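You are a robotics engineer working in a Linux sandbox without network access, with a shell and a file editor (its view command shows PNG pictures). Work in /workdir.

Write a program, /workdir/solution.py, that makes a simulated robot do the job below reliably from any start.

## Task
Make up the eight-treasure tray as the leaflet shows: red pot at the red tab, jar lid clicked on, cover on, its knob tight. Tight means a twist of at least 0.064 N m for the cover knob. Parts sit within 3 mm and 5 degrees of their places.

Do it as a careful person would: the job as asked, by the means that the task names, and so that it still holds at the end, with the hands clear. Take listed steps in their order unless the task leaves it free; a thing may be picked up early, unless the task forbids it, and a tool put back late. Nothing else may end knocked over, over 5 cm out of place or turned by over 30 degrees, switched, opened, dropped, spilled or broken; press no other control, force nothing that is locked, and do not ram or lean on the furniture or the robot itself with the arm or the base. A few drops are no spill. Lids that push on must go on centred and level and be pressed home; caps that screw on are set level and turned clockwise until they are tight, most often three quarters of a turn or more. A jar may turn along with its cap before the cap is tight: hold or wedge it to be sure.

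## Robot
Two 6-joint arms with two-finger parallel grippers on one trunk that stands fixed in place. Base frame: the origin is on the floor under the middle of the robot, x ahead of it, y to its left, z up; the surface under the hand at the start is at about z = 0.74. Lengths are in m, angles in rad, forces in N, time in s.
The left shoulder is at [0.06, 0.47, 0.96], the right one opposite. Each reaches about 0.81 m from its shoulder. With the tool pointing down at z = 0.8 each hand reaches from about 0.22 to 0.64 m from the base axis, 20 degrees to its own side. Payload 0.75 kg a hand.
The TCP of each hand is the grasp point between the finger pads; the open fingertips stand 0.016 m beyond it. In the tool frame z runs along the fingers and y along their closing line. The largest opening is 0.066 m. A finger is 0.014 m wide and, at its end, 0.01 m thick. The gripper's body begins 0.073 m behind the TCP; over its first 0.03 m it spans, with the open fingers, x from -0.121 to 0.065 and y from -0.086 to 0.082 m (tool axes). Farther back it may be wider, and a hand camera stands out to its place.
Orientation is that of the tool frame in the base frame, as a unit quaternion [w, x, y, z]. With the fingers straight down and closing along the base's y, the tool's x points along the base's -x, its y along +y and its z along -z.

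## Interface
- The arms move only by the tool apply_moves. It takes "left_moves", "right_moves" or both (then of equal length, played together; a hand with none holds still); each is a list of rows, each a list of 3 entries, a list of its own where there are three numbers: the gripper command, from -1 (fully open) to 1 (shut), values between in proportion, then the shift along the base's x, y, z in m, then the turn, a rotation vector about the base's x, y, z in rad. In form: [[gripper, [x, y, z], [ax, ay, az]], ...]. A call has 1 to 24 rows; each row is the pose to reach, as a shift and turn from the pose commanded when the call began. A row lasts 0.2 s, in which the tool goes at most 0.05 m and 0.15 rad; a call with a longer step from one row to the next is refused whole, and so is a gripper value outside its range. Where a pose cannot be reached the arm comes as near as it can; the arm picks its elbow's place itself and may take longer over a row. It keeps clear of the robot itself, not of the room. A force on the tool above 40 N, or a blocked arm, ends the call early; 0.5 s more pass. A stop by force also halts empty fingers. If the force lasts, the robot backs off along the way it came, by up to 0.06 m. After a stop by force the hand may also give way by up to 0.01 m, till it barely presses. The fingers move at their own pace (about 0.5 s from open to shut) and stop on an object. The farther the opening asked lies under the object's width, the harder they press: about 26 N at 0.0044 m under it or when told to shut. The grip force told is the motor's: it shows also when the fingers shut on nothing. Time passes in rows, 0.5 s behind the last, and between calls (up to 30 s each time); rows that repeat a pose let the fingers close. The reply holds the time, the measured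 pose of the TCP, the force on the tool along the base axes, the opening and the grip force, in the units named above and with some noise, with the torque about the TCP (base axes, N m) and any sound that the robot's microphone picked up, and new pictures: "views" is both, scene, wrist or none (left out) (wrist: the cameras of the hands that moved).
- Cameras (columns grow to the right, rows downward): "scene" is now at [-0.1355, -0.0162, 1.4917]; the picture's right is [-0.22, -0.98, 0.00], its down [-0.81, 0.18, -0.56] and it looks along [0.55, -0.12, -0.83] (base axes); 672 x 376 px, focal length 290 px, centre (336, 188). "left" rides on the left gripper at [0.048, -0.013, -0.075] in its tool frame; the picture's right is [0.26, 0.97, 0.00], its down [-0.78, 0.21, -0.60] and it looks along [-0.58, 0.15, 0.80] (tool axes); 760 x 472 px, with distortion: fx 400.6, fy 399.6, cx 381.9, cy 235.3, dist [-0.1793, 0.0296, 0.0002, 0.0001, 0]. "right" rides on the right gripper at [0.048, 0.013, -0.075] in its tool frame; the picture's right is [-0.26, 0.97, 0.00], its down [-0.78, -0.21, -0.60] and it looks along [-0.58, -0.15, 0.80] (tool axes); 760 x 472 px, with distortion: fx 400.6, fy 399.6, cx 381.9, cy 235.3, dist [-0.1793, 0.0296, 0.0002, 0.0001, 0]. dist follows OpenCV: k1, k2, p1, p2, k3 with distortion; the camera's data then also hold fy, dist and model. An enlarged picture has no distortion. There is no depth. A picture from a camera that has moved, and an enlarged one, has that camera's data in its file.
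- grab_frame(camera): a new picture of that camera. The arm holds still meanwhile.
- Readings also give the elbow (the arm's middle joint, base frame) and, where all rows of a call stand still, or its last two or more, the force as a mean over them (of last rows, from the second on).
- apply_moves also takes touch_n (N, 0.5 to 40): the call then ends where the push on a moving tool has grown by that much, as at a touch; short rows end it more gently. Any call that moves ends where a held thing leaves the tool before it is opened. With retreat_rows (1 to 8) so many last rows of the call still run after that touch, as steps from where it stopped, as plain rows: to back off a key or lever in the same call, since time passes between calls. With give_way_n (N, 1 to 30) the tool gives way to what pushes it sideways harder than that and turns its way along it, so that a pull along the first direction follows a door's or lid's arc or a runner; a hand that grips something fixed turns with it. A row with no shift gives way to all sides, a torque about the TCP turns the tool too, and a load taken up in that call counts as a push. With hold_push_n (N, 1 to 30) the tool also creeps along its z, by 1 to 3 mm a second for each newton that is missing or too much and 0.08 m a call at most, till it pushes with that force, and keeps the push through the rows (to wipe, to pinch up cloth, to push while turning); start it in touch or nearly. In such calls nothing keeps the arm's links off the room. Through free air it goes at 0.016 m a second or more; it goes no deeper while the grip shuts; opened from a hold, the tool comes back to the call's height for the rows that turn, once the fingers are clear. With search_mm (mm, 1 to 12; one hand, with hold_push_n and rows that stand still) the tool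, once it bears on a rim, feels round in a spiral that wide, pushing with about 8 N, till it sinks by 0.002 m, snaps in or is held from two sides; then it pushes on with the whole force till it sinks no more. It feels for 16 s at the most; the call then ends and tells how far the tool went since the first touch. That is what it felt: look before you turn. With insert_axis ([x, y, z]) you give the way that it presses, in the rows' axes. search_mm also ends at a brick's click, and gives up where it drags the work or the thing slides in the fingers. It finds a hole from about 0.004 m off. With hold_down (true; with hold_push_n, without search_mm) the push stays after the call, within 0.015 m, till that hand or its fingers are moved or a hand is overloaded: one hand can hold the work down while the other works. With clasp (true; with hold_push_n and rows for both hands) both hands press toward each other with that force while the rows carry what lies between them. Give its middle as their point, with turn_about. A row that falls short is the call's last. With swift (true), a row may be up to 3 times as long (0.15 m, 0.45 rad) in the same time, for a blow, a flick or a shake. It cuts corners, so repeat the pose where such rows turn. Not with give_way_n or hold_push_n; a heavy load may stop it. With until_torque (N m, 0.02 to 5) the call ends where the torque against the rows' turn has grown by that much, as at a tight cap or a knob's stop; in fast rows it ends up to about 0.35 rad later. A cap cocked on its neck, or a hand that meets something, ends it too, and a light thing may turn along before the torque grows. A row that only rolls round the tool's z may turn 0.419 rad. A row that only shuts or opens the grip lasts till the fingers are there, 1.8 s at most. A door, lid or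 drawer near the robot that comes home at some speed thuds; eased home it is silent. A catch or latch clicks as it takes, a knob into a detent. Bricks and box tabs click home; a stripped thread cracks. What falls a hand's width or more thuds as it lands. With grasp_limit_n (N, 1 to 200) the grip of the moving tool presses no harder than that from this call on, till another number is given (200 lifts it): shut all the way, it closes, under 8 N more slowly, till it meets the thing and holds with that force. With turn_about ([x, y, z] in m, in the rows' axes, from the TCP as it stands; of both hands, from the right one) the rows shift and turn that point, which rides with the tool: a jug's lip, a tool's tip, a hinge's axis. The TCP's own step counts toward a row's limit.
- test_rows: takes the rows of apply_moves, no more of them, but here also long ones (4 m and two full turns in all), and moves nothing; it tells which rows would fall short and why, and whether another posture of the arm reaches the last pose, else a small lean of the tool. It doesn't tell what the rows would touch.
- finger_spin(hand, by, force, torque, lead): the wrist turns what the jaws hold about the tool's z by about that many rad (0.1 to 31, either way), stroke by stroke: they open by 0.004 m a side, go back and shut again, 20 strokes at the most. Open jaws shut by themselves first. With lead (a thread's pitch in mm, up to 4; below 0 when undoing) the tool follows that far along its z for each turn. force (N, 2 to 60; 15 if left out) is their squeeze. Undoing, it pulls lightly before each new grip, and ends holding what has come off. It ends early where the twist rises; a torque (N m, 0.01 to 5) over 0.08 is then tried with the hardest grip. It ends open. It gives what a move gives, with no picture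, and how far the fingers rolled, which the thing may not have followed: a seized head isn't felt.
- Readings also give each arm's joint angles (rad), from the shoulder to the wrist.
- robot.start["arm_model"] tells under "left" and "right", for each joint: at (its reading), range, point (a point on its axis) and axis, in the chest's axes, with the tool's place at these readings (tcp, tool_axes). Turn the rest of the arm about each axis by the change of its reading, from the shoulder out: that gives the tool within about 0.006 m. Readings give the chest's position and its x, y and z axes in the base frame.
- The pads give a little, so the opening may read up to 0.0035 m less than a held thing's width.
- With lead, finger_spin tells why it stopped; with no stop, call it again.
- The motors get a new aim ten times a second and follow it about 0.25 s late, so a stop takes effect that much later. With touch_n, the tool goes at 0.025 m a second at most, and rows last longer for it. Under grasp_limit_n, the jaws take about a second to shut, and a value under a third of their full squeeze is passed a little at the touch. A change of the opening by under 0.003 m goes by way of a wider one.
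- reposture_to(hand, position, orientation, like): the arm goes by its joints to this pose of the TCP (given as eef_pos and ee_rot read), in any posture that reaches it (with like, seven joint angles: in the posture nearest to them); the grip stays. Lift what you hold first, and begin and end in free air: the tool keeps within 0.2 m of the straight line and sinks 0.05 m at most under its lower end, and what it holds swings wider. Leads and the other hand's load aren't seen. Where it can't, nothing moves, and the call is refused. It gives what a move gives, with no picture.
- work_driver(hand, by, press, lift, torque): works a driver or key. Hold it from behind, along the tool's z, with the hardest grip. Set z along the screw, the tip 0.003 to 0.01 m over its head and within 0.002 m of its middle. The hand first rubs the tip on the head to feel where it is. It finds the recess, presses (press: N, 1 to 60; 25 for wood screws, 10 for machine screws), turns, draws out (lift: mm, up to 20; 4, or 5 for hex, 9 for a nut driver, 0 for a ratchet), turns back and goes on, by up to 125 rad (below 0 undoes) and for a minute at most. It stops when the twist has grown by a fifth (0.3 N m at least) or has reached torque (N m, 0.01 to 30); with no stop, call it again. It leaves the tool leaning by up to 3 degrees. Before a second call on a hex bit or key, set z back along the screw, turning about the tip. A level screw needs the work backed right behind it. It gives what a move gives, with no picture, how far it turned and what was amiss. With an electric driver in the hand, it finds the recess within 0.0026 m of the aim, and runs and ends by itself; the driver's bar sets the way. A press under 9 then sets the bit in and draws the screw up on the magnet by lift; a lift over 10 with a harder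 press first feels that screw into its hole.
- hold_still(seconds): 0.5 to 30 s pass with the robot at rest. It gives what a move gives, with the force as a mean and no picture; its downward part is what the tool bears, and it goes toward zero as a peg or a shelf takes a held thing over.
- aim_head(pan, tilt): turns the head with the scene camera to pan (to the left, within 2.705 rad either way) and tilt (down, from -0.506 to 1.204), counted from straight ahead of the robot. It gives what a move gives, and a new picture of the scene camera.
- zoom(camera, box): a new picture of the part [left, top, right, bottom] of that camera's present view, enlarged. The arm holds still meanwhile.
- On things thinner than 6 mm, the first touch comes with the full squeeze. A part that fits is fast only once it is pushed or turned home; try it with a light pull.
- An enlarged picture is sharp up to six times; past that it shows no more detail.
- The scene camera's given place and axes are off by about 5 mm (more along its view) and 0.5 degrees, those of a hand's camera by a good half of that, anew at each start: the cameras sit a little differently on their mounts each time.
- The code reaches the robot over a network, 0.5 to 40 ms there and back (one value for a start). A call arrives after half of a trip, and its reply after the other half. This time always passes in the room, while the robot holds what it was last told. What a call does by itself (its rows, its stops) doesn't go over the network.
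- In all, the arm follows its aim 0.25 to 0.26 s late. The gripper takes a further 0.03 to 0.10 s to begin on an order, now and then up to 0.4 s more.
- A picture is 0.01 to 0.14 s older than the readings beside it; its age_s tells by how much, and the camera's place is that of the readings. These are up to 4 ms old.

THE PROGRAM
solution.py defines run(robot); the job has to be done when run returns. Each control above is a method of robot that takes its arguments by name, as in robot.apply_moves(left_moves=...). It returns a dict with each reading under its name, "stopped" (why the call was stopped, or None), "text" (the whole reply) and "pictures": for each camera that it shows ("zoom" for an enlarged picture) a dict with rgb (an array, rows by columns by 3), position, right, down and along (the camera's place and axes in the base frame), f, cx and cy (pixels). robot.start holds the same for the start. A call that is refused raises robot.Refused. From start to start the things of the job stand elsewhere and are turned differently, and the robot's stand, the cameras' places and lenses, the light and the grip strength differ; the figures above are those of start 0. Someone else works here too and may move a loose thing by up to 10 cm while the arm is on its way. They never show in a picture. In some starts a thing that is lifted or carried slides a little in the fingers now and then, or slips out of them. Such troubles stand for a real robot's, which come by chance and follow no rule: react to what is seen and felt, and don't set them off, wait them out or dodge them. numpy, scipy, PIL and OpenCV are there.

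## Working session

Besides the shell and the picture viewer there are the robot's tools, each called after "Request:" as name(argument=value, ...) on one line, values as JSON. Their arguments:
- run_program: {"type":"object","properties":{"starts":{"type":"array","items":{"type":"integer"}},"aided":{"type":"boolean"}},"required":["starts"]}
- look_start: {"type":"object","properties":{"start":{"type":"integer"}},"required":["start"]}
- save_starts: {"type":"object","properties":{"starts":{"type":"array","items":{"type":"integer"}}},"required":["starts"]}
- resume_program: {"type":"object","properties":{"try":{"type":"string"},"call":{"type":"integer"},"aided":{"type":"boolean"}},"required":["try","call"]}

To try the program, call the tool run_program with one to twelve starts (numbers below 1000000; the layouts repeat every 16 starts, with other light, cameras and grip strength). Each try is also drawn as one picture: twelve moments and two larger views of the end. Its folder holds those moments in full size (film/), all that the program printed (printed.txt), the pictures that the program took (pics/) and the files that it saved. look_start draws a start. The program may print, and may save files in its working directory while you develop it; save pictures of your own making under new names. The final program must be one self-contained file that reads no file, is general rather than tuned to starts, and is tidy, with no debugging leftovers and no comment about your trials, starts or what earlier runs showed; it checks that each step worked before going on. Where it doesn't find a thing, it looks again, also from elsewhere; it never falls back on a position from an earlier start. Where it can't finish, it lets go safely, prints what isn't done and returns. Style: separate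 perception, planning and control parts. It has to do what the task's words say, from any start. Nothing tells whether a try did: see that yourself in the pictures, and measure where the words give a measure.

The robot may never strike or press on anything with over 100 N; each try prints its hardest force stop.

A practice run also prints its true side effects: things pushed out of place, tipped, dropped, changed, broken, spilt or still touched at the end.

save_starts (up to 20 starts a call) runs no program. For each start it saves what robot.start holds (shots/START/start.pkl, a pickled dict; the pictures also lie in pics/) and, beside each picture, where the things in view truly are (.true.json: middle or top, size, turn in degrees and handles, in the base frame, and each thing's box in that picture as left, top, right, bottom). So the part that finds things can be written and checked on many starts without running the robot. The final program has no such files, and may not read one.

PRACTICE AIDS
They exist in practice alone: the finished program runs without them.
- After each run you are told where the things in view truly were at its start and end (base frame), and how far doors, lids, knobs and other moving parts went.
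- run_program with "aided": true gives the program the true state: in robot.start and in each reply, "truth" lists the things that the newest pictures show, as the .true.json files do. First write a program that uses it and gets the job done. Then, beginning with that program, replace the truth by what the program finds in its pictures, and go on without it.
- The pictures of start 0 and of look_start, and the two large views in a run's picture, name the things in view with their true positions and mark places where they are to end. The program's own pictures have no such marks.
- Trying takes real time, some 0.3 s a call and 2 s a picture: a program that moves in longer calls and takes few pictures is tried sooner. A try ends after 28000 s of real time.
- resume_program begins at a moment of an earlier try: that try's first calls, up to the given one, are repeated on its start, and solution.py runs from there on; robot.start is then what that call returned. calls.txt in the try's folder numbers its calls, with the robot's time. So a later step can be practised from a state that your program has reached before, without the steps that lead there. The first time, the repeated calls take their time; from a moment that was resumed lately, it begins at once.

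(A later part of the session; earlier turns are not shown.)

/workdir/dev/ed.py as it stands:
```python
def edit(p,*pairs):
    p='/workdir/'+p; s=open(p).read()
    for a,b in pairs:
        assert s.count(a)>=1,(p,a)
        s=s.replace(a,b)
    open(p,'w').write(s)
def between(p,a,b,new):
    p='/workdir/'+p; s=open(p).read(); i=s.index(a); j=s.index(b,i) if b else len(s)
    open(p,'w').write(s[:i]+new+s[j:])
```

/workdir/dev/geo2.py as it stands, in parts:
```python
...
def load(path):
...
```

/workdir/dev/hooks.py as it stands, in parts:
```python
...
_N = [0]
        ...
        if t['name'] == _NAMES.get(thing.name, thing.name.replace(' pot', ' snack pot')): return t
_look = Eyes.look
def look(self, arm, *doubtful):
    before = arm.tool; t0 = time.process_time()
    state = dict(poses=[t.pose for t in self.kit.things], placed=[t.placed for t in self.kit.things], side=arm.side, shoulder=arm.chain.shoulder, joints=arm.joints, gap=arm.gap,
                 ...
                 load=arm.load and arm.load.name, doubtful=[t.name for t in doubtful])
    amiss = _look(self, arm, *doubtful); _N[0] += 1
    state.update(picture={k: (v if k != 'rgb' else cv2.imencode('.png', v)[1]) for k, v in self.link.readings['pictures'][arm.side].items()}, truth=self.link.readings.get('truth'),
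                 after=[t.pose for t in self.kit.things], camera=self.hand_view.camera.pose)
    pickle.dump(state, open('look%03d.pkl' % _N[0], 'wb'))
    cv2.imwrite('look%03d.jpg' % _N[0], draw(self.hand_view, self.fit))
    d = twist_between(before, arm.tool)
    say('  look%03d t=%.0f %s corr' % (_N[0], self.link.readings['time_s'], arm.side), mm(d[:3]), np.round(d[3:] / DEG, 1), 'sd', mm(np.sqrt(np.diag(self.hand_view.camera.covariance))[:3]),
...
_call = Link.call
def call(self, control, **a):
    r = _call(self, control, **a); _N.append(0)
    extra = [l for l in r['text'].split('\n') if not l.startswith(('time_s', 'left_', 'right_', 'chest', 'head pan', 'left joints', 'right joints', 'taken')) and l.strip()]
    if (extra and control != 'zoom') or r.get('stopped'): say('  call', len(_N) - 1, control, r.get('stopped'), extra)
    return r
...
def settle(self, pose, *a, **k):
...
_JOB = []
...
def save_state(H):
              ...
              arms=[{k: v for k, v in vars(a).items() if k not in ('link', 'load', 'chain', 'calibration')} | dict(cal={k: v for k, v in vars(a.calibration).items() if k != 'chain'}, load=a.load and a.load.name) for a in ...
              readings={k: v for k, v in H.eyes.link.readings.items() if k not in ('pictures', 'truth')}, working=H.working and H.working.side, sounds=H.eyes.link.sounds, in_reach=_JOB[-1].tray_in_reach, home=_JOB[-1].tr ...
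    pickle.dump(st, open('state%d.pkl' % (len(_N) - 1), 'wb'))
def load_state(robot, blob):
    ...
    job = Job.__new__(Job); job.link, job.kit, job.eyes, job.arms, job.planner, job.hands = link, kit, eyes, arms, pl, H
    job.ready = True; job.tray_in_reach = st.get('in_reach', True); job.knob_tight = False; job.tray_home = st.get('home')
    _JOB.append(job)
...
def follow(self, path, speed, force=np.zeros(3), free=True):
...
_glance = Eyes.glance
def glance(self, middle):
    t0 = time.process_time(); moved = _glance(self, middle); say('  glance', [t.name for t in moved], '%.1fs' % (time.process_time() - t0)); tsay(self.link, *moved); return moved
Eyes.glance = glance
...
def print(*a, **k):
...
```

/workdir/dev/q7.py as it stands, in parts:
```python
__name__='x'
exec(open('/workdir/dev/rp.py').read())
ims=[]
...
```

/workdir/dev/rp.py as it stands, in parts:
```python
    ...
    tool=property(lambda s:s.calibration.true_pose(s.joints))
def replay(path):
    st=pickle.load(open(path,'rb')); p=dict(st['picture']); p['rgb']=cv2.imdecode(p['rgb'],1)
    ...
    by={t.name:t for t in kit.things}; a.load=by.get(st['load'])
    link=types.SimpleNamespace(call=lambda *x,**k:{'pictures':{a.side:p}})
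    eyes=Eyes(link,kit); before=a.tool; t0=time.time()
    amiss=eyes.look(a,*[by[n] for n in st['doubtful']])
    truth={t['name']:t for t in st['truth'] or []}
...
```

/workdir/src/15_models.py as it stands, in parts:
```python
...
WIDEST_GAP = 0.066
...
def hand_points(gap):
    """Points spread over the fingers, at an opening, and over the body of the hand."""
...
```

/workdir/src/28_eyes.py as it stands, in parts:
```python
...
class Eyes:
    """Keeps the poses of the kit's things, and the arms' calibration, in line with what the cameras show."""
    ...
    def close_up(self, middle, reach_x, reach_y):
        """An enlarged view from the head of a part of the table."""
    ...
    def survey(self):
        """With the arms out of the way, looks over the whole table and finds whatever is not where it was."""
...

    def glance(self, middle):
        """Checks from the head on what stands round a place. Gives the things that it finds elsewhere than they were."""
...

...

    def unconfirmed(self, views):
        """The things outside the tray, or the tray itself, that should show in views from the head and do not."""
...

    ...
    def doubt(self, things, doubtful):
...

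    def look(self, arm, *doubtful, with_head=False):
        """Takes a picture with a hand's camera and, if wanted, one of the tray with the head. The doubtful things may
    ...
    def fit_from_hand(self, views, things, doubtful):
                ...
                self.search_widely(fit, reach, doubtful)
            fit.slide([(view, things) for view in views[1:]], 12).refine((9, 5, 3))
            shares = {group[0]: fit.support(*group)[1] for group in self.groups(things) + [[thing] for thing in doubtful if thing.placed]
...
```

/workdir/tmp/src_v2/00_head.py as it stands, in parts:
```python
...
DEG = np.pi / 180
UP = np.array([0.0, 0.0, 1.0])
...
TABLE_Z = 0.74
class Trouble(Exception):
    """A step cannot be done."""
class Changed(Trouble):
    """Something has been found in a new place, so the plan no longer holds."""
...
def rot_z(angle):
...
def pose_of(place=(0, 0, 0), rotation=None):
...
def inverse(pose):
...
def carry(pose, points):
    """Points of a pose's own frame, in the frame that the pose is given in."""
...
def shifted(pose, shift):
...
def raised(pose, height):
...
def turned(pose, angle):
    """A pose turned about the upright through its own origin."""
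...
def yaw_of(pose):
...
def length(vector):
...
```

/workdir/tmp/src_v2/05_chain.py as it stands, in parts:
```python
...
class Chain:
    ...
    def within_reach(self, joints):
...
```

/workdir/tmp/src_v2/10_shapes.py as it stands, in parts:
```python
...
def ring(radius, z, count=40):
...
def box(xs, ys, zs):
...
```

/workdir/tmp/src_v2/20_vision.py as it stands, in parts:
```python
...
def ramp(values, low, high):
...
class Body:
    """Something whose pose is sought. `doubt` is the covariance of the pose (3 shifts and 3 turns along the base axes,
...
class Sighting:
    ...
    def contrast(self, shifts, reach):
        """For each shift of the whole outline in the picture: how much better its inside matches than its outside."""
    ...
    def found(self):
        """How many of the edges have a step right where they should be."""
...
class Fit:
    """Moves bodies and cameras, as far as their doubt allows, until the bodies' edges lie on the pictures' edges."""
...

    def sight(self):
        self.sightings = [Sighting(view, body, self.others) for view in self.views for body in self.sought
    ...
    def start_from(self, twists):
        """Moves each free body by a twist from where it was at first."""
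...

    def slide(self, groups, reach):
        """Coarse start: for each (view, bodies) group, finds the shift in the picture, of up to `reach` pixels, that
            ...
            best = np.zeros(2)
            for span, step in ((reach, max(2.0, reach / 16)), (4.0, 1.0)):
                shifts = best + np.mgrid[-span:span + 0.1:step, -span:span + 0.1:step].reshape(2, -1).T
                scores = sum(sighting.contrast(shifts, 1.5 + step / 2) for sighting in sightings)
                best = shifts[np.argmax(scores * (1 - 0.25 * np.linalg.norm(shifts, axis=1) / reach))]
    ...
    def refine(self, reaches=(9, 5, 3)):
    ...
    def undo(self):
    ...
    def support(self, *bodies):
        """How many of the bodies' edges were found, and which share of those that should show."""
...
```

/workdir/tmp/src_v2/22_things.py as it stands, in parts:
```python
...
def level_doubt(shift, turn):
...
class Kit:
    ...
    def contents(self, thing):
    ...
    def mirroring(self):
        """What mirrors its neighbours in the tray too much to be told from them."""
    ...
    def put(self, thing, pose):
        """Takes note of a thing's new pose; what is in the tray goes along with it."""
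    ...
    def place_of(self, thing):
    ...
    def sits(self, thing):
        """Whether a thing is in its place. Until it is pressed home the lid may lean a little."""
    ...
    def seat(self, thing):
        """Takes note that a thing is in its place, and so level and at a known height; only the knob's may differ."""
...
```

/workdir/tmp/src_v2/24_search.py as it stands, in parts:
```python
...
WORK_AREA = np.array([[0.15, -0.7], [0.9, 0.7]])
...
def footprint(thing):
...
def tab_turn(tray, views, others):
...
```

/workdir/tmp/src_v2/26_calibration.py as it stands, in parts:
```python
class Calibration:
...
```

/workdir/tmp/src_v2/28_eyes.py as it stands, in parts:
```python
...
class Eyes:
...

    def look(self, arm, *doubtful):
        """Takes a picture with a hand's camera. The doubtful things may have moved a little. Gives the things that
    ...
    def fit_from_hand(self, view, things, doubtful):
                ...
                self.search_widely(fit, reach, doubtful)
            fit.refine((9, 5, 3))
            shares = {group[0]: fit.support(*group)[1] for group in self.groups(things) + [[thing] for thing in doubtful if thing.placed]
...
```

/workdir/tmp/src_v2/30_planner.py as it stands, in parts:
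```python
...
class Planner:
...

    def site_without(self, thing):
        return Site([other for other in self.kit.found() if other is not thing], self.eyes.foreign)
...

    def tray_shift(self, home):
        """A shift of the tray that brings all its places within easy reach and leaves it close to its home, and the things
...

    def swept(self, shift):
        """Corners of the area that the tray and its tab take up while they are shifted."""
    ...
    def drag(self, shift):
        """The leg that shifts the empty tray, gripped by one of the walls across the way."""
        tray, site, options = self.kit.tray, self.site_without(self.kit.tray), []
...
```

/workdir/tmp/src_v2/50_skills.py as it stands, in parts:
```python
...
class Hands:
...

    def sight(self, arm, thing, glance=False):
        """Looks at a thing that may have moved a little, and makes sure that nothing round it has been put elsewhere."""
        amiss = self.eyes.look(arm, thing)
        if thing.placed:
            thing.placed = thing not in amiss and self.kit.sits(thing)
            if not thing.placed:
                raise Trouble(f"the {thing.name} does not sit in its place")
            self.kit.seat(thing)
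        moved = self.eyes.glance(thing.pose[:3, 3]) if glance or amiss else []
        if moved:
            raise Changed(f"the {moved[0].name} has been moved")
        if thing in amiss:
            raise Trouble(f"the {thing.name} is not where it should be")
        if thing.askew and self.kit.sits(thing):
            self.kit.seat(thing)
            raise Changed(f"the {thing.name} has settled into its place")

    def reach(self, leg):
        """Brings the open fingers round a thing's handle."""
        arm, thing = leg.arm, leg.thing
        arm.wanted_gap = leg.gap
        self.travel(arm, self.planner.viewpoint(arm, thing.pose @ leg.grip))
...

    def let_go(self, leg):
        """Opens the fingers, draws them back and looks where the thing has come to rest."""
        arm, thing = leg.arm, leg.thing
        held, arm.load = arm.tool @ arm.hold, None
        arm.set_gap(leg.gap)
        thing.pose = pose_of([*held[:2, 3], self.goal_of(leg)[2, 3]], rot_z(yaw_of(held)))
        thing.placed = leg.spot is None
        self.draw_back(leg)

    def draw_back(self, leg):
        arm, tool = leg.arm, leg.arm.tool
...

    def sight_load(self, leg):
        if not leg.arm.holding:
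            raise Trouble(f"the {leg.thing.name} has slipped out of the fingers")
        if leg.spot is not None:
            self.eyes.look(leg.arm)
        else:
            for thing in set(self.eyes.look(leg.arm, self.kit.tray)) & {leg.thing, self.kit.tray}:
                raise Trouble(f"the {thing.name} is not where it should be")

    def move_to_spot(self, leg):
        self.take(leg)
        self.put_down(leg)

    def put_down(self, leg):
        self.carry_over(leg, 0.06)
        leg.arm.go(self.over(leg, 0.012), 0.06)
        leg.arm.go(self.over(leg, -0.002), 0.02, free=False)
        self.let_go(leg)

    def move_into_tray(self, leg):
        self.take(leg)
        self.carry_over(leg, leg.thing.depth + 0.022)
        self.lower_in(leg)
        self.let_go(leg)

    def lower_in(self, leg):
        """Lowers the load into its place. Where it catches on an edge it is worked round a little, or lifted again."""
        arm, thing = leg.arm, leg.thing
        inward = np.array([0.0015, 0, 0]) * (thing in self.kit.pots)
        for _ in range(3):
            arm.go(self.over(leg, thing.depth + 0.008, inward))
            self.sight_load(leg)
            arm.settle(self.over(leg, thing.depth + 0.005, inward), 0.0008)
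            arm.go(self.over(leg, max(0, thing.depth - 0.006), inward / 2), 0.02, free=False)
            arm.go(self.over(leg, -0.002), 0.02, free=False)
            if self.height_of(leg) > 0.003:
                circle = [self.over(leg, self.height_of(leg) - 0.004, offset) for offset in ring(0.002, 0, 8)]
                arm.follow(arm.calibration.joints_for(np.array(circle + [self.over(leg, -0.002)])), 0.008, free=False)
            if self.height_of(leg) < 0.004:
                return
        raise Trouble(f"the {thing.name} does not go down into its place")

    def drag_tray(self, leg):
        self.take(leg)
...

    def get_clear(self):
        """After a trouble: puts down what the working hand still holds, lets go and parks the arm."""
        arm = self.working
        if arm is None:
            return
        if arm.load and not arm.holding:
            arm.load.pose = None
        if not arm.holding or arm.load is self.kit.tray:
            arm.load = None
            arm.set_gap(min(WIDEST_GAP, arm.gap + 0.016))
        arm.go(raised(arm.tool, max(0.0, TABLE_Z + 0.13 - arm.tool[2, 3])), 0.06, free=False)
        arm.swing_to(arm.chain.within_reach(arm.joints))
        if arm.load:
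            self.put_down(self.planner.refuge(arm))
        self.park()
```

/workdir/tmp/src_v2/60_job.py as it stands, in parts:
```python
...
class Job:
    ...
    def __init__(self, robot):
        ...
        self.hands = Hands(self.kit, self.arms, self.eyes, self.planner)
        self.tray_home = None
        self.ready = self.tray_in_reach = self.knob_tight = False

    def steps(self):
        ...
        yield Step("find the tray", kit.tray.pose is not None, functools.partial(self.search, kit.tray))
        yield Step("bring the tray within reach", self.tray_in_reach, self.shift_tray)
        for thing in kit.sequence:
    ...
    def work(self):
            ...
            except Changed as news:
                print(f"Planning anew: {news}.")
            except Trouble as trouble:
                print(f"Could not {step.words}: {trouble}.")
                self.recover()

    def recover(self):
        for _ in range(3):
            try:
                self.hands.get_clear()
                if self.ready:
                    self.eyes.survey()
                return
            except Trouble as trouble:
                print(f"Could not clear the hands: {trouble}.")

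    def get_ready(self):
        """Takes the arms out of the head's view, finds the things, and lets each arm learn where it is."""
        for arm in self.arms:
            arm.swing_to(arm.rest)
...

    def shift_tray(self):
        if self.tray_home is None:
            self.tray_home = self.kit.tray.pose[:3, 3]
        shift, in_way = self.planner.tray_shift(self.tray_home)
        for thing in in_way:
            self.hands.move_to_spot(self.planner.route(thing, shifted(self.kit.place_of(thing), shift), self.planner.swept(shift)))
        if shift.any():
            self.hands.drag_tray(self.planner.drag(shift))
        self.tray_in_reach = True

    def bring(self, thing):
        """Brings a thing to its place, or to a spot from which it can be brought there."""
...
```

```bash
cd /workdir && export OMP_NUM_THREADS=1 OPENBLAS_NUM_THREADS=1; python3 - <<'E'
exec(open('dev/ed.py').read())
edit('src/28_eyes.py',("fit.slide([(view, things) for view in views[1:]], 12).refine((9, 5, 3))","fit.refine((9, 5, 3))"))
between('src/28_eyes.py','    def glance','    def unconfirmed','''    def glance(self, middle, load=None):
        """Checks from the head on what stands round a place. Gives the things that it finds elsewhere than they were."""
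        view, moved = self.close_up(middle, 0.2, 0.28), []
        for thing in self.unconfirmed([view]):
            pose = None if thing is load else self.locate(thing, [view], near=thing.pose[:3, 3])[0]
            if pose is not None and length((pose - thing.pose)[:3, 3]) > 0.008:
                self.kit.put(thing, pose)
                moved.append(thing)
        return moved

    def find(self, things, views):
        """Looks for things anew: first as they stand on the table, then as they may lie after a fall."""
        kit, shares = self.kit, {}
        for thing in things:
            if not kit.contents(thing):
                thing.pose = None
        for thing in things:
            pose, shares[thing] = self.locate(thing, views)
            if pose is not None:
                kit.put(thing, pose)
        for thing in things:
            if thing is not kit.tray and shares[thing] < 0.8:
                pose, share = self.locate(thing, views, fallen=True)
                if share > shares[thing] + 0.1:
                    thing.pose = pose

    def locate(self, thing, views, **options):
        if self.kit.contents(thing):
            return self.trace_tray()
        others = [other for other in self.kit.found() if other is not thing]
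        pose, share = locate(thing, views, others, **options)
        if thing is self.kit.tray and pose is not None:
            turn = tab_turn(Body(pose), views, others)
            pose = None if turn is None else turned(pose, turn)
        return pose, share

    def trace_tray(self):
        """Looks for the tray, with all that is in it, round the place where it was."""
        tray, best = self.kit.tray, (None, 0.5)
        view, group = self.close_up(tray.pose[:3, 3], 0.25, 0.25), self.doubt([tray, *self.kit.contents(tray)], ())
        tray.doubt = level_doubt(0.1, 10 * DEG)
        for turn in np.array([0, 8, -8, 16, -16]) * DEG:
            fit = Fit([view], group, ignored=self.kit.mirroring(), fixed_cameras=True)
            fit.start_from(np.outer([body is tray for body in fit.free], [0, 0, 0, 0, 0, turn]))
            fit.slide([(view, group)], 0.12 * view.focal[0] / length(tray.pose[:3, 3] - view.eye), step=3.0).refine((12, 7, 4, 3))
            best = max(best, (tray.pose, fit.support(*group)[1]), key=lambda trial: trial[1])
            fit.undo()
        return best

''')
edit('src/20_vision.py',("def slide(self, groups, reach):","def slide(self, groups, reach, step=None):"),
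("""            for span, step in ((reach, max(2.0, reach / 16)), (4.0, 1.0)):
                shifts = best + np.mgrid[-span:span + 0.1:step, -span:span + 0.1:step].reshape(2, -1).T
                scores = sum(sighting.contrast(shifts, 1.5 + step / 2) for sighting in sightings)""",
"""            for span, pace in ((reach, step or max(2.0, reach / 16)), (4.0, 1.0)):
                shifts = best + np.mgrid[-span:span + 0.1:pace, -span:span + 0.1:pace].reshape(2, -1).T
                scores = sum(sighting.contrast(shifts, 1.5 + pace / 2) for sighting in sightings)"""))

between('src/50_skills.py','    def sight(self','    def reach(','''    def sight(self, arm, thing, glance=False):
        """Looks at a thing that may have moved a little, and makes sure that nothing round it has been put elsewhere."""
        amiss = self.eyes.look(arm, thing, with_head=thing.placed and not glance)
        if glance or amiss:
            self.check_round(arm, thing.pose)
        if thing.placed:
            thing.placed = thing not in amiss and self.kit.sits(thing)
            if not thing.placed:
                raise Trouble(f"the {thing.name} does not sit in its place")
            self.kit.seat(thing)
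        if thing in amiss:
            raise Trouble(f"the {thing.name} is not where it should be")
        if thing.askew and self.kit.sits(thing):
            self.kit.seat(thing)
            raise Changed(f"the {thing.name} has settled into its place")

    def check_round(self, arm, pose):
        for thing in self.eyes.glance(pose[:3, 3], arm.load):
            raise Changed(f"the {thing.name} has been moved")

''')
between('src/50_skills.py','    def let_go','    def draw_back','''    def let_go(self, leg):
        """Opens the fingers, draws them back and looks where the thing has come to rest."""
        arm, thing = leg.arm, leg.thing
        held, arm.load = arm.tool @ arm.hold, None
        arm.set_gap(leg.gap)
        self.kit.put(thing, pose_of([*held[:2, 3], self.goal_of(leg)[2, 3]], rot_z(yaw_of(held))))
        thing.placed = leg.spot is None
        self.draw_back(leg)

''')
between('src/50_skills.py','    def sight_load','    def drag_tray','''    def sight_load(self, leg):
        """Looks how the load sits in the fingers, and makes sure that its goal is as it was."""
        arm, tray = leg.arm, self.kit.tray
        if not arm.holding:
            raise Trouble(f"the {leg.thing.name} has slipped out of the fingers")
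        if leg.spot is not None:
            self.eyes.look(arm)
            self.check_round(arm, leg.spot)
        elif amiss := set(self.eyes.look(arm, tray, with_head=True)) & {leg.thing, tray}:
            self.check_round(arm, tray.pose)
            raise Trouble(f"the {amiss.pop().name} is not where it should be")

    def move_to_spot(self, leg):
        self.take(leg)
        self.put_down(leg)

    def put_down(self, leg):
        self.carry_over(leg, 0.06)
        if self.lower_till_it_bears(leg) > 0.025:
            self.planner.give_up(leg.spot)
            raise Trouble(f"something is in the way of the {leg.thing.name}")
        self.let_go(leg)

    def lower_till_it_bears(self, leg):
        """Lowers the load in short steps, and gives the height over its goal at which it stops."""
        for height in np.arange(-0.002, self.height_of(leg) - 0.006, 0.014)[::-1]:
            leg.arm.go(self.over(leg, height), 0.04 if height > 0 else 0.02, free=False)
            if self.height_of(leg) > height + 0.007:
                break
        return self.height_of(leg)

    def move_into_tray(self, leg):
        self.take(leg)
        self.carry_over(leg, leg.thing.depth + 0.022)
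        self.lower_in(leg)
        self.let_go(leg)

    def lower_in(self, leg):
        """Lowers the load into its place; a pot keeps inward until it is past the tray's lip. Where it does not go down it
        is lifted again."""
        arm, depth = leg.arm, leg.thing.depth
        inward = np.array([0.002, 0, 0]) * (leg.thing in self.kit.pots)
        for _ in range(3):
            arm.go(self.over(leg, depth + 0.008, inward))
            self.sight_load(leg)
            arm.settle(self.over(leg, depth + 0.005, inward), 0.0008)
            if self.ease_down(leg, max(0, depth - 0.008), 0.75 * inward) and self.ease_down(leg, -0.002, 0.2 * inward):
                return
        raise Trouble(f"the {leg.thing.name} does not go down into its place")

    def ease_down(self, leg, height, offset):
        """Lowers the load to a height, and works it round a little if it catches on an edge. Tells whether it got there."""
        arm, goal = leg.arm, self.over(leg, height, offset)
        arm.go(goal, 0.02, free=False)
        if self.height_of(leg) > height + 0.005:
            circle = [self.over(leg, self.height_of(leg) - 0.004, offset + aside) for aside in ring(0.002, 0, 8)]
            arm.follow(arm.calibration.joints_for(np.array(circle + [goal])), 0.008, free=False)
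        return self.height_of(leg) < height + 0.006

''')
between('src/50_skills.py','    def get_clear',None,'''    def get_clear(self):
        """After a trouble: puts down what the working hand still holds, lets go and parks the arm."""
        arm = self.working
        if arm is None:
            return
        if arm.load and not arm.holding:
            arm.load.pose = None
        if not arm.holding or arm.load is self.kit.tray:
            arm.load = None
            arm.set_gap(min(WIDEST_GAP, arm.gap + 0.016))
        arm.go(raised(arm.tool, max(0.0, TABLE_Z + 0.13 - arm.tool[2, 3])), 0.06, free=False)
        arm.swing_to(arm.chain.within_reach(arm.joints))
        if arm.load:
            self.put_down(self.planner.refuge(arm))
        self.park()

    def unload(self):
        """The last resort: lowers what the working hand holds right where it is, and lets go when it bears."""
        arm = self.working
        if arm and arm.load:
            held = arm.tool @ arm.hold
            leg = Leg(arm.load, arm, inverse(arm.hold), arm.gap, shifted(held, (TABLE_Z - held[2, 3]) * UP))
            self.lower_till_it_bears(leg)
            arm.load, leg.thing.pose = None, None
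            arm.set_gap(leg.gap)
''')
edit('src/30_planner.py',('''    def site_without(''','''    def give_up(self, spot):
        Site.draw(self.bench, ring(0.04, 0, 12) + spot[:3, 3], 0)

    def site_without('''))
between('src/30_planner.py','    def tray_shift','    def swept','''    def tray_shift(self, shifted_so_far):
        """A shift of the tray that brings all its free places within easy reach and keeps it close to where it stood, and the
        things in its way."""
        kit, filled, tools, options = self.kit, [self.kit.tray], [], []
        loose = [thing for thing in kit.found() if thing is not kit.tray and not thing.placed]
        for thing in kit.sequence:
            (grips, widths), place = self.grips(thing.handle), kit.place_of(thing)
            poses = place @ grips[np.isfinite(widths)].reshape(-1, 4, 4)
            tight, roomy, _ = Site(filled, 0 * self.eyes.foreign).depths(poses, hand_points(round(thing.handle.widest_gap, 3)))
            filled.append(Body(place, thing.shape))
            if not thing.placed:
                tools.append((poses[tight < 0], ramp(roomy[tight < 0], 0, 0.012)))
        for shift in box(*[0.006 * np.arange(-10, 11)] * 2, (0,)):
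            away = length(shifted_so_far + shift)
            if not shift.any() or away < 0.061 and not self.hemmed_in(shift):
                worst = max(min((self.strain(arm, shifted(poses, shift)) + near).min() for arm in self.arms) for poses, near in tools)
                outline = cv2.convexHull(self.swept(shift)[:, :2].astype(np.float32))
                in_way = [thing for thing in loose if shift.any() and cv2.intersectConvexConvex(outline, footprint(thing))[0] > 0]
                options.append((min(worst, 20) + 0.5 * shift.any() + 15 * length(shift) + 0.8 * len(in_way) + 3 * (away > 0.044), shift, in_way))
        return min(options, key=lambda option: option[0])[1:]

    def hemmed_in(self, shift):
        """Whether the tray would end on something that is not part of the job."""
        places = carry(shifted(self.kit.tray.pose, shift), ring(0.12, 0))[:, :2]
        cells = np.clip((places - WORK_AREA[0]) / Eyes.FOREIGN_CELL, 0, np.array(self.eyes.foreign.shape) - 1).astype(int)
        return self.eyes.foreign[tuple(cells.T)].max() > 0.012

''')
edit('src/30_planner.py',("shifts the empty tray","shifts the tray"))
edit('src/60_job.py',("""        self.tray_home = None
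        self.ready = self.tray_in_reach = self.knob_tight = False
""","""        self.tray_shifted, self.tray_settled = np.zeros(3), None
        self.ready = self.knob_tight = False

    def tray_in_reach(self):
        \"\"\"Whether the tray still stands where it was found to be within reach, or has no wall left to be shifted by.\"\"\"
        if all(pot.placed for pot in self.kit.pots):
            return True
        return self.tray_settled is not None and length(self.kit.tray.pose[:3, 3] - self.tray_settled) < 0.02
"""),('''self.tray_in_reach, self.shift_tray)''','''kit.tray.pose is not None and self.tray_in_reach(), self.shift_tray)'''),
('''                print(f"Planning anew: {news}.")
''','''                print(f"Planning anew: {news}.")
                if any(arm.load for arm in self.arms):
                    self.recover()
'''))
between('src/60_job.py','    def recover','    def get_ready','''    def recover(self):
        for attempt in range(6):
            try:
                if attempt >= 3:
                    self.hands.unload()
                self.hands.get_clear()
                if self.ready:
                    self.eyes.survey()
                return
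            except Trouble as trouble:
                print(f"Could not clear the hands: {trouble}.")

''')
between('src/60_job.py','    def shift_tray','    def bring','''    def shift_tray(self):
        """Shifts the tray a little where that makes its places easier to reach; what is in its way is moved first."""
        tray = self.kit.tray
        shift, in_way = self.planner.tray_shift(self.tray_shifted)
        for thing in in_way:
            self.hands.move_to_spot(self.planner.route(thing, shifted(self.kit.place_of(thing), shift), self.planner.swept(shift)))
        if shift.any():
            self.hands.drag_tray(self.planner.drag(shift))
        self.tray_shifted, self.tray_settled = self.tray_shifted + shift, tray.pose[:3, 3]

''')
# hooks
edit('dev/hooks.py',("def look(self, arm, *doubtful):","def look(self, arm, *doubtful, with_head=False):"),
("    amiss = _look(self, arm, *doubtful); _N[0] += 1\n","""    head = (self.head.pose, self.head.doubt, {k: (v if k != 'rgb' else v.shape) for k, v in self.head_picture.items()}); _PICS.clear()
    amiss = _look(self, arm, *doubtful, with_head=with_head); _N[0] += 1
    enc = lambda p: {k: (v if k != 'rgb' else cv2.imencode('.png', v)[1]) for k, v in p.items()}
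    if with_head: state.update(head=head, zoom=enc(_PICS[1][0]['zoom']))
"""),
("""picture={k: (v if k != 'rgb' else cv2.imencode('.png', v)[1]) for k, v in self.link.readings['pictures'][arm.side].items()}, truth=self.link.readings.get('truth'),""",
"""picture=enc(_PICS[0][0][arm.side]), truth=_PICS[-1][1],"""),
("_look = Eyes.look\n","_look = Eyes.look\n_PICS = []\n"),
("draw(self.hand_view, self.fit))\n","np.vstack([np.pad(draw(v, self.fit), ((0, 0), (0, 760 - v.size[0]), (0, 0))) for v in self.fit.views]))\n"),
("r = _call(self, control, **a); _N.append(0)\n","r = _call(self, control, **a); _N.append(0)\n    if control in ('zoom', 'grab_frame'): _PICS.append((r['pictures'], r.get('truth')))\n"),
("in_reach=_JOB[-1].tray_in_reach, home=_JOB[-1].tray_home","shifted=_JOB[-1].tray_shifted, settled=_JOB[-1].tray_settled"),
("job.tray_in_reach = st.get('in_reach', True); job.knob_tight = False; job.tray_home = st.get('home')","job.knob_tight = False; job.tray_shifted = st.get('shifted', np.zeros(3)); job.tray_settled = st.get('settled', kit.tray.pose[:3, 3])"),
("def glance(self, middle):","def glance(self, middle, load=None):"),("_glance(self, middle)","_glance(self, middle, load)"))
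edit('dev/rp.py',("""    link=types.SimpleNamespace(call=lambda *x,**k:{'pictures':{a.side:p}})
    eyes=Eyes(link,kit); before=a.tool; t0=time.time()
    amiss=eyes.look(a,*[by[n] for n in st['doubtful']])""","""    pics={a.side:p}; eyes=Eyes(types.SimpleNamespace(call=lambda *x,**k:{'pictures':pics}),kit)
    if 'zoom' in st:
        pics['zoom']=dict(st['zoom'],rgb=cv2.imdecode(st['zoom']['rgb'],1)); eyes.head=Body(st['head'][0],doubt=st['head'][1]); eyes.head_picture=dict(st['head'][2],rgb=np.full(st['head'][2]['rgb'],128,np.uint8))
    before=a.tool; t0=time.time()
    amiss=eyes.look(a,*[by[n] for n in st['doubtful']],with_head='zoom' in st and head)"""),("def replay(path):","def replay(path,head=True):"))
E
cat > dev/lk.py <<'E'
import sys,cv2,numpy as np
d=sys.argv[1]; ims=[cv2.imread('/workdir/runs/%s/look%03d.jpg'%(d,int(i))) for i in sys.argv[2:]]
h=max(im.shape[0] for im in ims); ims=[np.pad(im,((0,h-im.shape[0]),(0,0),(0,0))) for im in ims]
if len(ims)%2: ims.append(0*ims[0])
cv2.imwrite('/workdir/tmp/a.png',np.vstack([np.hstack(ims[k:k+2]) for k in range(0,len(ims),2)]))
E
dev/mk.sh dev/hooks.py; cat dev/p1.py; python3 dev/s3.py 0 1 4 7 9 13
```

```text
built
exec(open('/workdir/dev/geo2.py').read())
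import time,types
NAMES={'tray':'lacquer tray','cover':'tray cover'}
def setup(s):
    st=pickle.load(open(f'shots/{s}/start.pkl','rb')); link=types.SimpleNamespace(readings=st)
    arms=[Arm(link,h) for h in ('left','right')]; kit=Kit()
    poses,H=pickle.load(open(f'tmp/survey{s}.pkl','rb'))
    T={t['name']:t for t in json.load(open(f'shots/{s}/pics/000_scene.true.json'))['things']}
    E=np.median([P[:2,3]-T[n]['centre'][:2] for t,P in zip(kit.things,poses) if (n:=t.name.replace(' pot',' snack pot')) in T],axis=0)
    for t,P in zip(kit.things,poses): t.pose=shifted(P,[-E[0],-E[1],0])
    H=cv2.warpAffine(H,np.array([[1,0,-E[1]/.004],[0,1,-E[0]/.004]]),H.shape[::-1],flags=cv2.INTER_NEAREST)
    return kit,arms,Planner(kit,arms,types.SimpleNamespace(foreign=H))
def desc(l,goal):
    return '%s%s%.0f(%.1f)'%(l.arm.side[0].upper(),'' if l.spot is None else '>%.2f,%.2f:'%tuple(l.spot[:2,3]),np.arcsin(l.grip[2,0])/-DEG,l.cost)
if __name__=='__main__':
  for s in map(int,sys.argv[1:]):
    kit,arms,pl=setup(s); t0=time.time(); out=[]
    shift,way=pl.tray_shift(); o=min(pl.options,key=lambda o:o[0]); z=[x[3] for x in pl.options if not x[1].round(6).any()]
    print(s,'shift',shift[:2]*1e3,[t.name for t in way],'worst %.2f (unshifted %.2f) %.1fs'%(o[3],z[0],time.time()-t0))
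    for t in way:
        try:
            l=pl.route(t,shifted(kit.place_of(t),shift) if t not in(kit.lid,kit.knob) else raised(kit.tray.pose,.05),pl.swept(shift)); t.pose=l.spot; out.append('aside '+desc(l,None))
        except Trouble: out.append('aside FAIL')
    kit.tray.pose=shifted(kit.tray.pose,shift)
    for t in [kit.jar,kit.lid,*kit.pots,kit.cover,kit.knob]:
        txt=t.name.split()[0 if 'pot' in t.name else -1][:3]+':'
        for k in range(4):
            try: l=pl.route(t,kit.place_of(t))
            except Trouble: txt+='FAIL'; t.pose=kit.place_of(t); break
            txt+=desc(l,None)
            t.pose=l.spot if l.spot is not None else turned(kit.place_of(t),l.turn)
            if l.spot is None: break
        t.placed=True; out.append(txt)
    print('   ',' '.join(out),'%.0fs'%(time.time()-t0),flush=True)
0 13 22.6
1 13 17.2
4 13 19.2
7 13 10.7
9 13 15.0
13 13 12.0
```

```bash
cd /workdir && export OMP_NUM_THREADS=1 OPENBLAS_NUM_THREADS=1; (python3 dev/s3.py 2 3 5 6 8 > tmp/o1 2>&1 &  python3 dev/s3.py 10 11 12 14 15 > tmp/o2 2>&1; wait); python3 - <<'E'
exec(open('dev/ed.py').read())
edit('dev/p1.py',("poses,H=pickle","poses,H,_=pickle"),("    return kit,arms,Planner(kit,arms,types.SimpleNamespace(foreign=H))","    pl=Planner(kit,arms,types.SimpleNamespace(foreign=H)); pl.mark_bench()\n    return kit,arms,pl"),
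("'%s%s%.0f(%.1f)'","'%s%s%.0f/%.0f'"),(",l.cost)",",l.width*1e3)"),
("shift,way=pl.tray_shift(); o=min(pl.options,key=lambda o:o[0]); z=[x[3] for x in pl.options if not x[1].round(6).any()]","shift,way=pl.tray_shift(np.zeros(3))"),
(",'worst %.2f (unshifted %.2f) %.1fs'%(o[3],z[0],time.time()-t0))",",'%.1fs'%(time.time()-t0))"),
("shifted(kit.place_of(t),shift) if t not in(kit.lid,kit.knob) else raised(kit.tray.pose,.05)","shifted(kit.place_of(t),shift)"))
E
(python3 dev/p1.py 0 1 2 3 4 5 6 7 > tmp/o1 2>&1 &  python3 dev/p1.py 8 9 10 11 12 13 14 15 > tmp/o2 2>&1; wait); cat tmp/o1 tmp/o2
```

```text
0 shift [-12. -36.] [] 8.6s
    jar:R10/56 lid:R10/57 red:R-0/24 tea:R-0/24 ora:L>0.40,0.09:-5/12R25/24 pur:L>0.34,0.09:-0/24R15/24 yel:R30/12 blu:R30/12 pin:R35/24 gre:L10/12 cov:L35/4 kno:R10/29 12s
1 shift [-12. -24.] [] 8.1s
    jar:R10/56 lid:R-15/57 red:R-0/24 tea:R-0/24 ora:L>0.31,-0.11:20/12R-0/24 pur:L>0.34,0.09:-0/24R15/24 yel:R40/24 blu:R30/12 pin:R35/12 gre:L10/12 cov:L30/4 kno:R25/29 12s
2 shift [-12. -36.] [] 7.3s
    jar:R10/56 lid:R-10/57 red:R-0/24 tea:R-0/24 ora:L>0.42,0.10:-5/12R30/24 pur:L>0.34,0.09:-0/24R15/24 yel:R30/12 blu:R30/12 pin:R35/12 gre:L15/12 cov:L35/4 kno:R10/29 10s
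3 shift [-18. -18.] [] 6.3s
    jar:R-15/56 lid:R20/57 red:R-0/24 tea:R-0/24 ora:L>0.34,-0.13:30/12R-0/24 pur:L>0.31,0.09:-0/24R15/24 yel:R35/12 blu:R30/12 pin:R35/12 gre:L10/12 cov:L30/4 kno:R15/29 9s
4 shift [-36.  18.] ['blue pot'] 8.1s
    aside L>0.40,0.06:-0/24 jar:R>0.40,-0.14:-0/56L35/56 lid:R>0.40,-0.14:5/57L35/57 red:R>0.44,-0.02:5/12L15/24 tea:R30/12 ora:L>0.42,0.41:-0/24L45/24 pur:L>0.49,0.45:-0/12L40/12 yel:R>0.42,-0.11:35/12L45/12 blu:L25/24 pin:R>0.42,-0.03:5/24L15/24 gre:L-0/24 cov:L20/4 kno:R>0.40,-0.08:45/29L25/29 18s
5 shift [-18. -30.] [] 9.2s
    jar:R10/56 lid:R15/57 red:R-0/24 tea:R-0/24 ora:L>0.31,-0.13:25/12R-0/24 pur:L>0.31,0.09:-0/24R15/24 yel:R>0.32,0.08:20/24R30/12 blu:R30/12 pin:R35/24 gre:L10/12 cov:L30/4 kno:R10/29 13s
6 shift [-18.  30.] [] 8.5s
    jar:R30/56 lid:R30/57 red:L10/24 tea:R10/12 ora:L35/24 pur:L30/12 yel:R>0.37,-0.08:-10/12L30/12 blu:L10/24 pin:L40/12 gre:L-5/24 cov:L10/4 kno:R30/29 10s
7 shift [-24.  18.] [] 7.4s
    jar:R35/56 lid:R45/57 red:L20/24 tea:R15/12 ora:L>0.38,-0.05:15/24R30/24 pur:L40/12 yel:R>0.42,-0.11:20/12L45/12 blu:L20/24 pin:R>0.37,-0.03:-0/24L10/24 gre:L-0/24 cov:L20/4 kno:R>0.35,-0.06:-20/29L20/29 14s
8 shift [-12. -30.] [] 8.1s
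    jar:R10/56 lid:R10/57 red:R-0/24 tea:R-0/24 ora:L>0.32,-0.14:25/24R-0/24 pur:L>0.31,0.09:-0/24R15/24 yel:R30/12 blu:R30/12 pin:R40/24 gre:L10/12 cov:L35/4 kno:R15/29 11s
9 shift [-30.  30.] [] 8.0s
    jar:R40/56 lid:R40/57 red:L20/24 tea:R15/12 ora:L45/24 pur:L40/12 yel:R>0.45,-0.11:20/24L40/12 blu:L20/24 pin:R>0.34,-0.04:-0/24L5/24 gre:L-0/24 cov:L20/4 kno:R40/29 12s
10 shift [0. 0.] [] 9.2s
    jar:R40/56 lid:R40/57 red:L-0/24 tea:R20/12 ora:L35/24 pur:L30/12 yel:R>0.43,-0.08:10/24L30/12 blu:L15/24 pin:L30/12 gre:L-5/24 cov:L10/4 kno:R40/29 11s
11 shift [0. 0.] [] 7.8s
    jar:R-0/56 lid:R5/57 red:R-0/24 tea:R-0/24 ora:L>0.40,0.03:-0/24R10/24 pur:R5/24 yel:R30/24 blu:R20/12 pin:R20/24 gre:R20/24 cov:L50/4 kno:R5/29 10s
12 shift [-18. -36.] [] 5.6s
    jar:R10/56 lid:R10/57 red:R-0/24 tea:R-0/24 ora:L>0.41,0.11:-5/24R30/24 pur:L>0.31,0.09:-0/24R15/24 yel:R35/24 blu:R25/12 pin:R30/12 gre:L10/12 cov:L35/4 kno:R10/29 8s
13 shift [-18. -36.] [] 8.2s
    jar:R10/56 lid:R10/57 red:R-0/24 tea:R-0/24 ora:L>0.32,-0.12:20/12R-0/24 pur:L>0.37,0.06:-0/24R15/24 yel:R>0.32,0.10:40/24R30/12 blu:R30/12 pin:R30/12 gre:L10/12 cov:L35/4 kno:R25/29 12s
14 shift [0. 0.] [] 8.4s
    jar:R-0/56 lid:R5/57 red:R-0/12 tea:R-0/24 ora:L>0.34,0.06:-0/24R10/24 pur:R5/24 yel:R20/12 blu:R20/12 pin:R20/24 gre:R25/24 cov:L50/4 kno:R10/29 11s
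15 shift [0. 0.] [] 8.5s
    jar:R10/56 lid:R10/57 red:R-0/24 tea:R-0/24 ora:L>0.45,0.01:15/12R15/24 pur:R>0.63,-0.44:-0/12R20/24 yel:R30/12 blu:R35/12 pin:R35/12 gre:R25/24 cov:L>0.43,0.08:10/4R25/4 kno:R25/29 12s
```

```bash
cd /workdir && ls && wc -l src/*.py solution.py && ls runs | tail -30 && cat dev/mk.sh
```

```text
__pycache__
dev
pics
runs
shots
solution.py
src
start0
tmp
   119 src/00_head.py
    67 src/05_chain.py
   105 src/10_shapes.py
    94 src/15_models.py
   336 src/20_vision.py
   124 src/22_things.py
   156 src/24_search.py
    50 src/26_calibration.py
   181 src/28_eyes.py
   298 src/30_planner.py
   142 src/40_arm.py
   277 src/50_skills.py
   139 src/60_job.py
  2224 solution.py
  4312 total
009_start8
009_start9
010_start0
011_start0
012_start0
013_start0
013_start11
013_start4
013_start9
014_start0
014_start11
014_start4
014_start9
015_start11
016_start11
017_start11
018_start11
019_start4
020_start101
020_start102
020_start103
020_start104
020_start106
020_start108
020_start109
020_start110
020_start111
020_start97
020_start98
020_start99
#!/bin/bash
cd /workdir; cat src/*.py "$@" > solution.py; python3 -m py_compile solution.py && echo built
```

```bash
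cd /workdir && cat src/60_job.py
```

```text
# ======================================================================================================
# The job
# ======================================================================================================

Step = collections.namedtuple("Step", "words done action")


class Job:
    """Works through the leaflet's steps. After a trouble it clears the hands, looks over the table afresh and goes on
    with the first step that is not done."""

    MOST_TRIES = 10

    def __init__(self, robot):
        self.link, self.kit = Link(robot), Kit()
        self.arms = [Arm(self.link, side) for side in ("left", "right")]
        self.eyes = Eyes(self.link, self.kit)
        self.planner = Planner(self.kit, self.arms, self.eyes)
        self.hands = Hands(self.kit, self.arms, self.eyes, self.planner)
        self.tray_shifted, self.tray_settled = np.zeros(3), None
        self.ready = self.knob_tight = False

    def tray_in_reach(self):
        """Whether the tray still stands where it was found to be within reach, or has no wall left to be shifted by."""
        if all(pot.placed for pot in self.kit.pots):
            return True
        return self.tray_settled is not None and length(self.kit.tray.pose[:3, 3] - self.tray_settled) < 0.02

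    def steps(self):
        kit = self.kit
        yield Step("look over the table", self.ready, self.get_ready)
        yield Step("find the tray", kit.tray.pose is not None, functools.partial(self.search, kit.tray))
        yield Step("bring the tray within reach", kit.tray.pose is not None and self.tray_in_reach(), self.shift_tray)
        for thing in kit.sequence:
            yield Step(f"find the {thing.name}", thing.pose is not None, functools.partial(self.search, thing))
            yield Step(f"put the {thing.name} in its place", thing.placed, functools.partial(self.bring, thing))
            if thing is kit.lid:
                yield Step("click the jar lid on", "snap" in self.link.sounds, self.click_lid)
        yield Step("tighten the cover knob", self.knob_tight, self.tighten_knob)
        yield Step("take the hands away", self.hands.working is None, self.hands.park)

    def steps_left(self):
        return [step for step in self.steps() if not step.done]

    def work(self):
        tries = collections.Counter()
        while self.steps_left():
            step = self.steps_left()[0]
            tries[step.words] += 1
            if tries[step.words] > self.MOST_TRIES:
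                break
            try:
                step.action()
            except Changed as news:
                print(f"Planning anew: {news}.")
                if any(arm.load for arm in self.arms):
                    self.recover()
            except Trouble as trouble:
                print(f"Could not {step.words}: {trouble}.")
                self.recover()

    def recover(self):
        for attempt in range(6):
            try:
                if attempt >= 3:
                    self.hands.unload()
                self.hands.get_clear()
                if self.ready:
                    self.eyes.survey()
                return
            except Trouble as trouble:
                print(f"Could not clear the hands: {trouble}.")

    def get_ready(self):
        """Takes the arms out of the head's view, finds the things, and lets each arm learn where it is."""
        for arm in self.arms:
            arm.swing_to(arm.rest)
        for arm in self.arms:
            for roll in (0.6, -0.6, 1.2, -1.2, 0.0):
                if self.eyes.find_mount(arm):
                    break
                arm.swing_to(arm.rest + [0, 0, 0, 0, -0.3, roll])
        self.eyes.aim_head(0, 0.9)
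        self.eyes.survey()
        if not self.kit.found():
            raise Trouble("nothing of the job is to be seen")
        self.planner.mark_bench()
        middle = np.mean([thing.pose[1, 3] for thing in self.kit.found()])
        for arm in self.arms:
            self.hands.look_over(arm, 0.36, middle / 2 + 0.16 * arm.sign)
        self.ready = True

    def search(self, thing):
        """Looks for a thing again with the head, and then with each hand from several places."""
        self.hands.park()
        self.eyes.survey()
        for arm, x, y in itertools.product(self.arms, (0.3, 0.42), (0.08, 0.24, 0.4)):
            if thing.pose is None:
                self.hands.look_over(arm, x, y * arm.sign)
                self.eyes.find([thing], [self.eyes.hand_view])
        if thing.pose is None:
            raise Trouble("it is nowhere to be seen")

    def shift_tray(self):
        """Shifts the tray a little where that makes its places easier to reach; what is in its way is moved first."""
        tray = self.kit.tray
        shift, in_way = self.planner.tray_shift(self.tray_shifted)
        for thing in in_way:
            self.hands.move_to_spot(self.planner.route(thing, shifted(self.kit.place_of(thing), shift), self.planner.swept(shift)))
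        if shift.any():
            self.hands.drag_tray(self.planner.drag(shift))
        self.tray_shifted, self.tray_settled = self.tray_shifted + shift, tray.pose[:3, 3]

    def bring(self, thing):
        """Brings a thing to its place, or to a spot from which it can be brought there."""
        leg = self.planner.route(thing, self.kit.place_of(thing))
        if leg.spot is None:
            self.hands.move_into_tray(leg)
        else:
            self.hands.move_to_spot(leg)

    def click_lid(self):
        self.hands.press_lid(self.planner.press(self.kit.lid))

    def tighten_knob(self):
        self.hands.screw_on(*self.planner.strokes(self.kit.knob))
        self.knob_tight = True


def run(robot):
    job = Job(robot)
    job.work()
    if job.steps_left():
        job.recover()
        print("Not done: " + "; ".join(step.words for step in job.steps_left()) + ".")
    else:
        print("The tray is made up and its knob is tight.")
```

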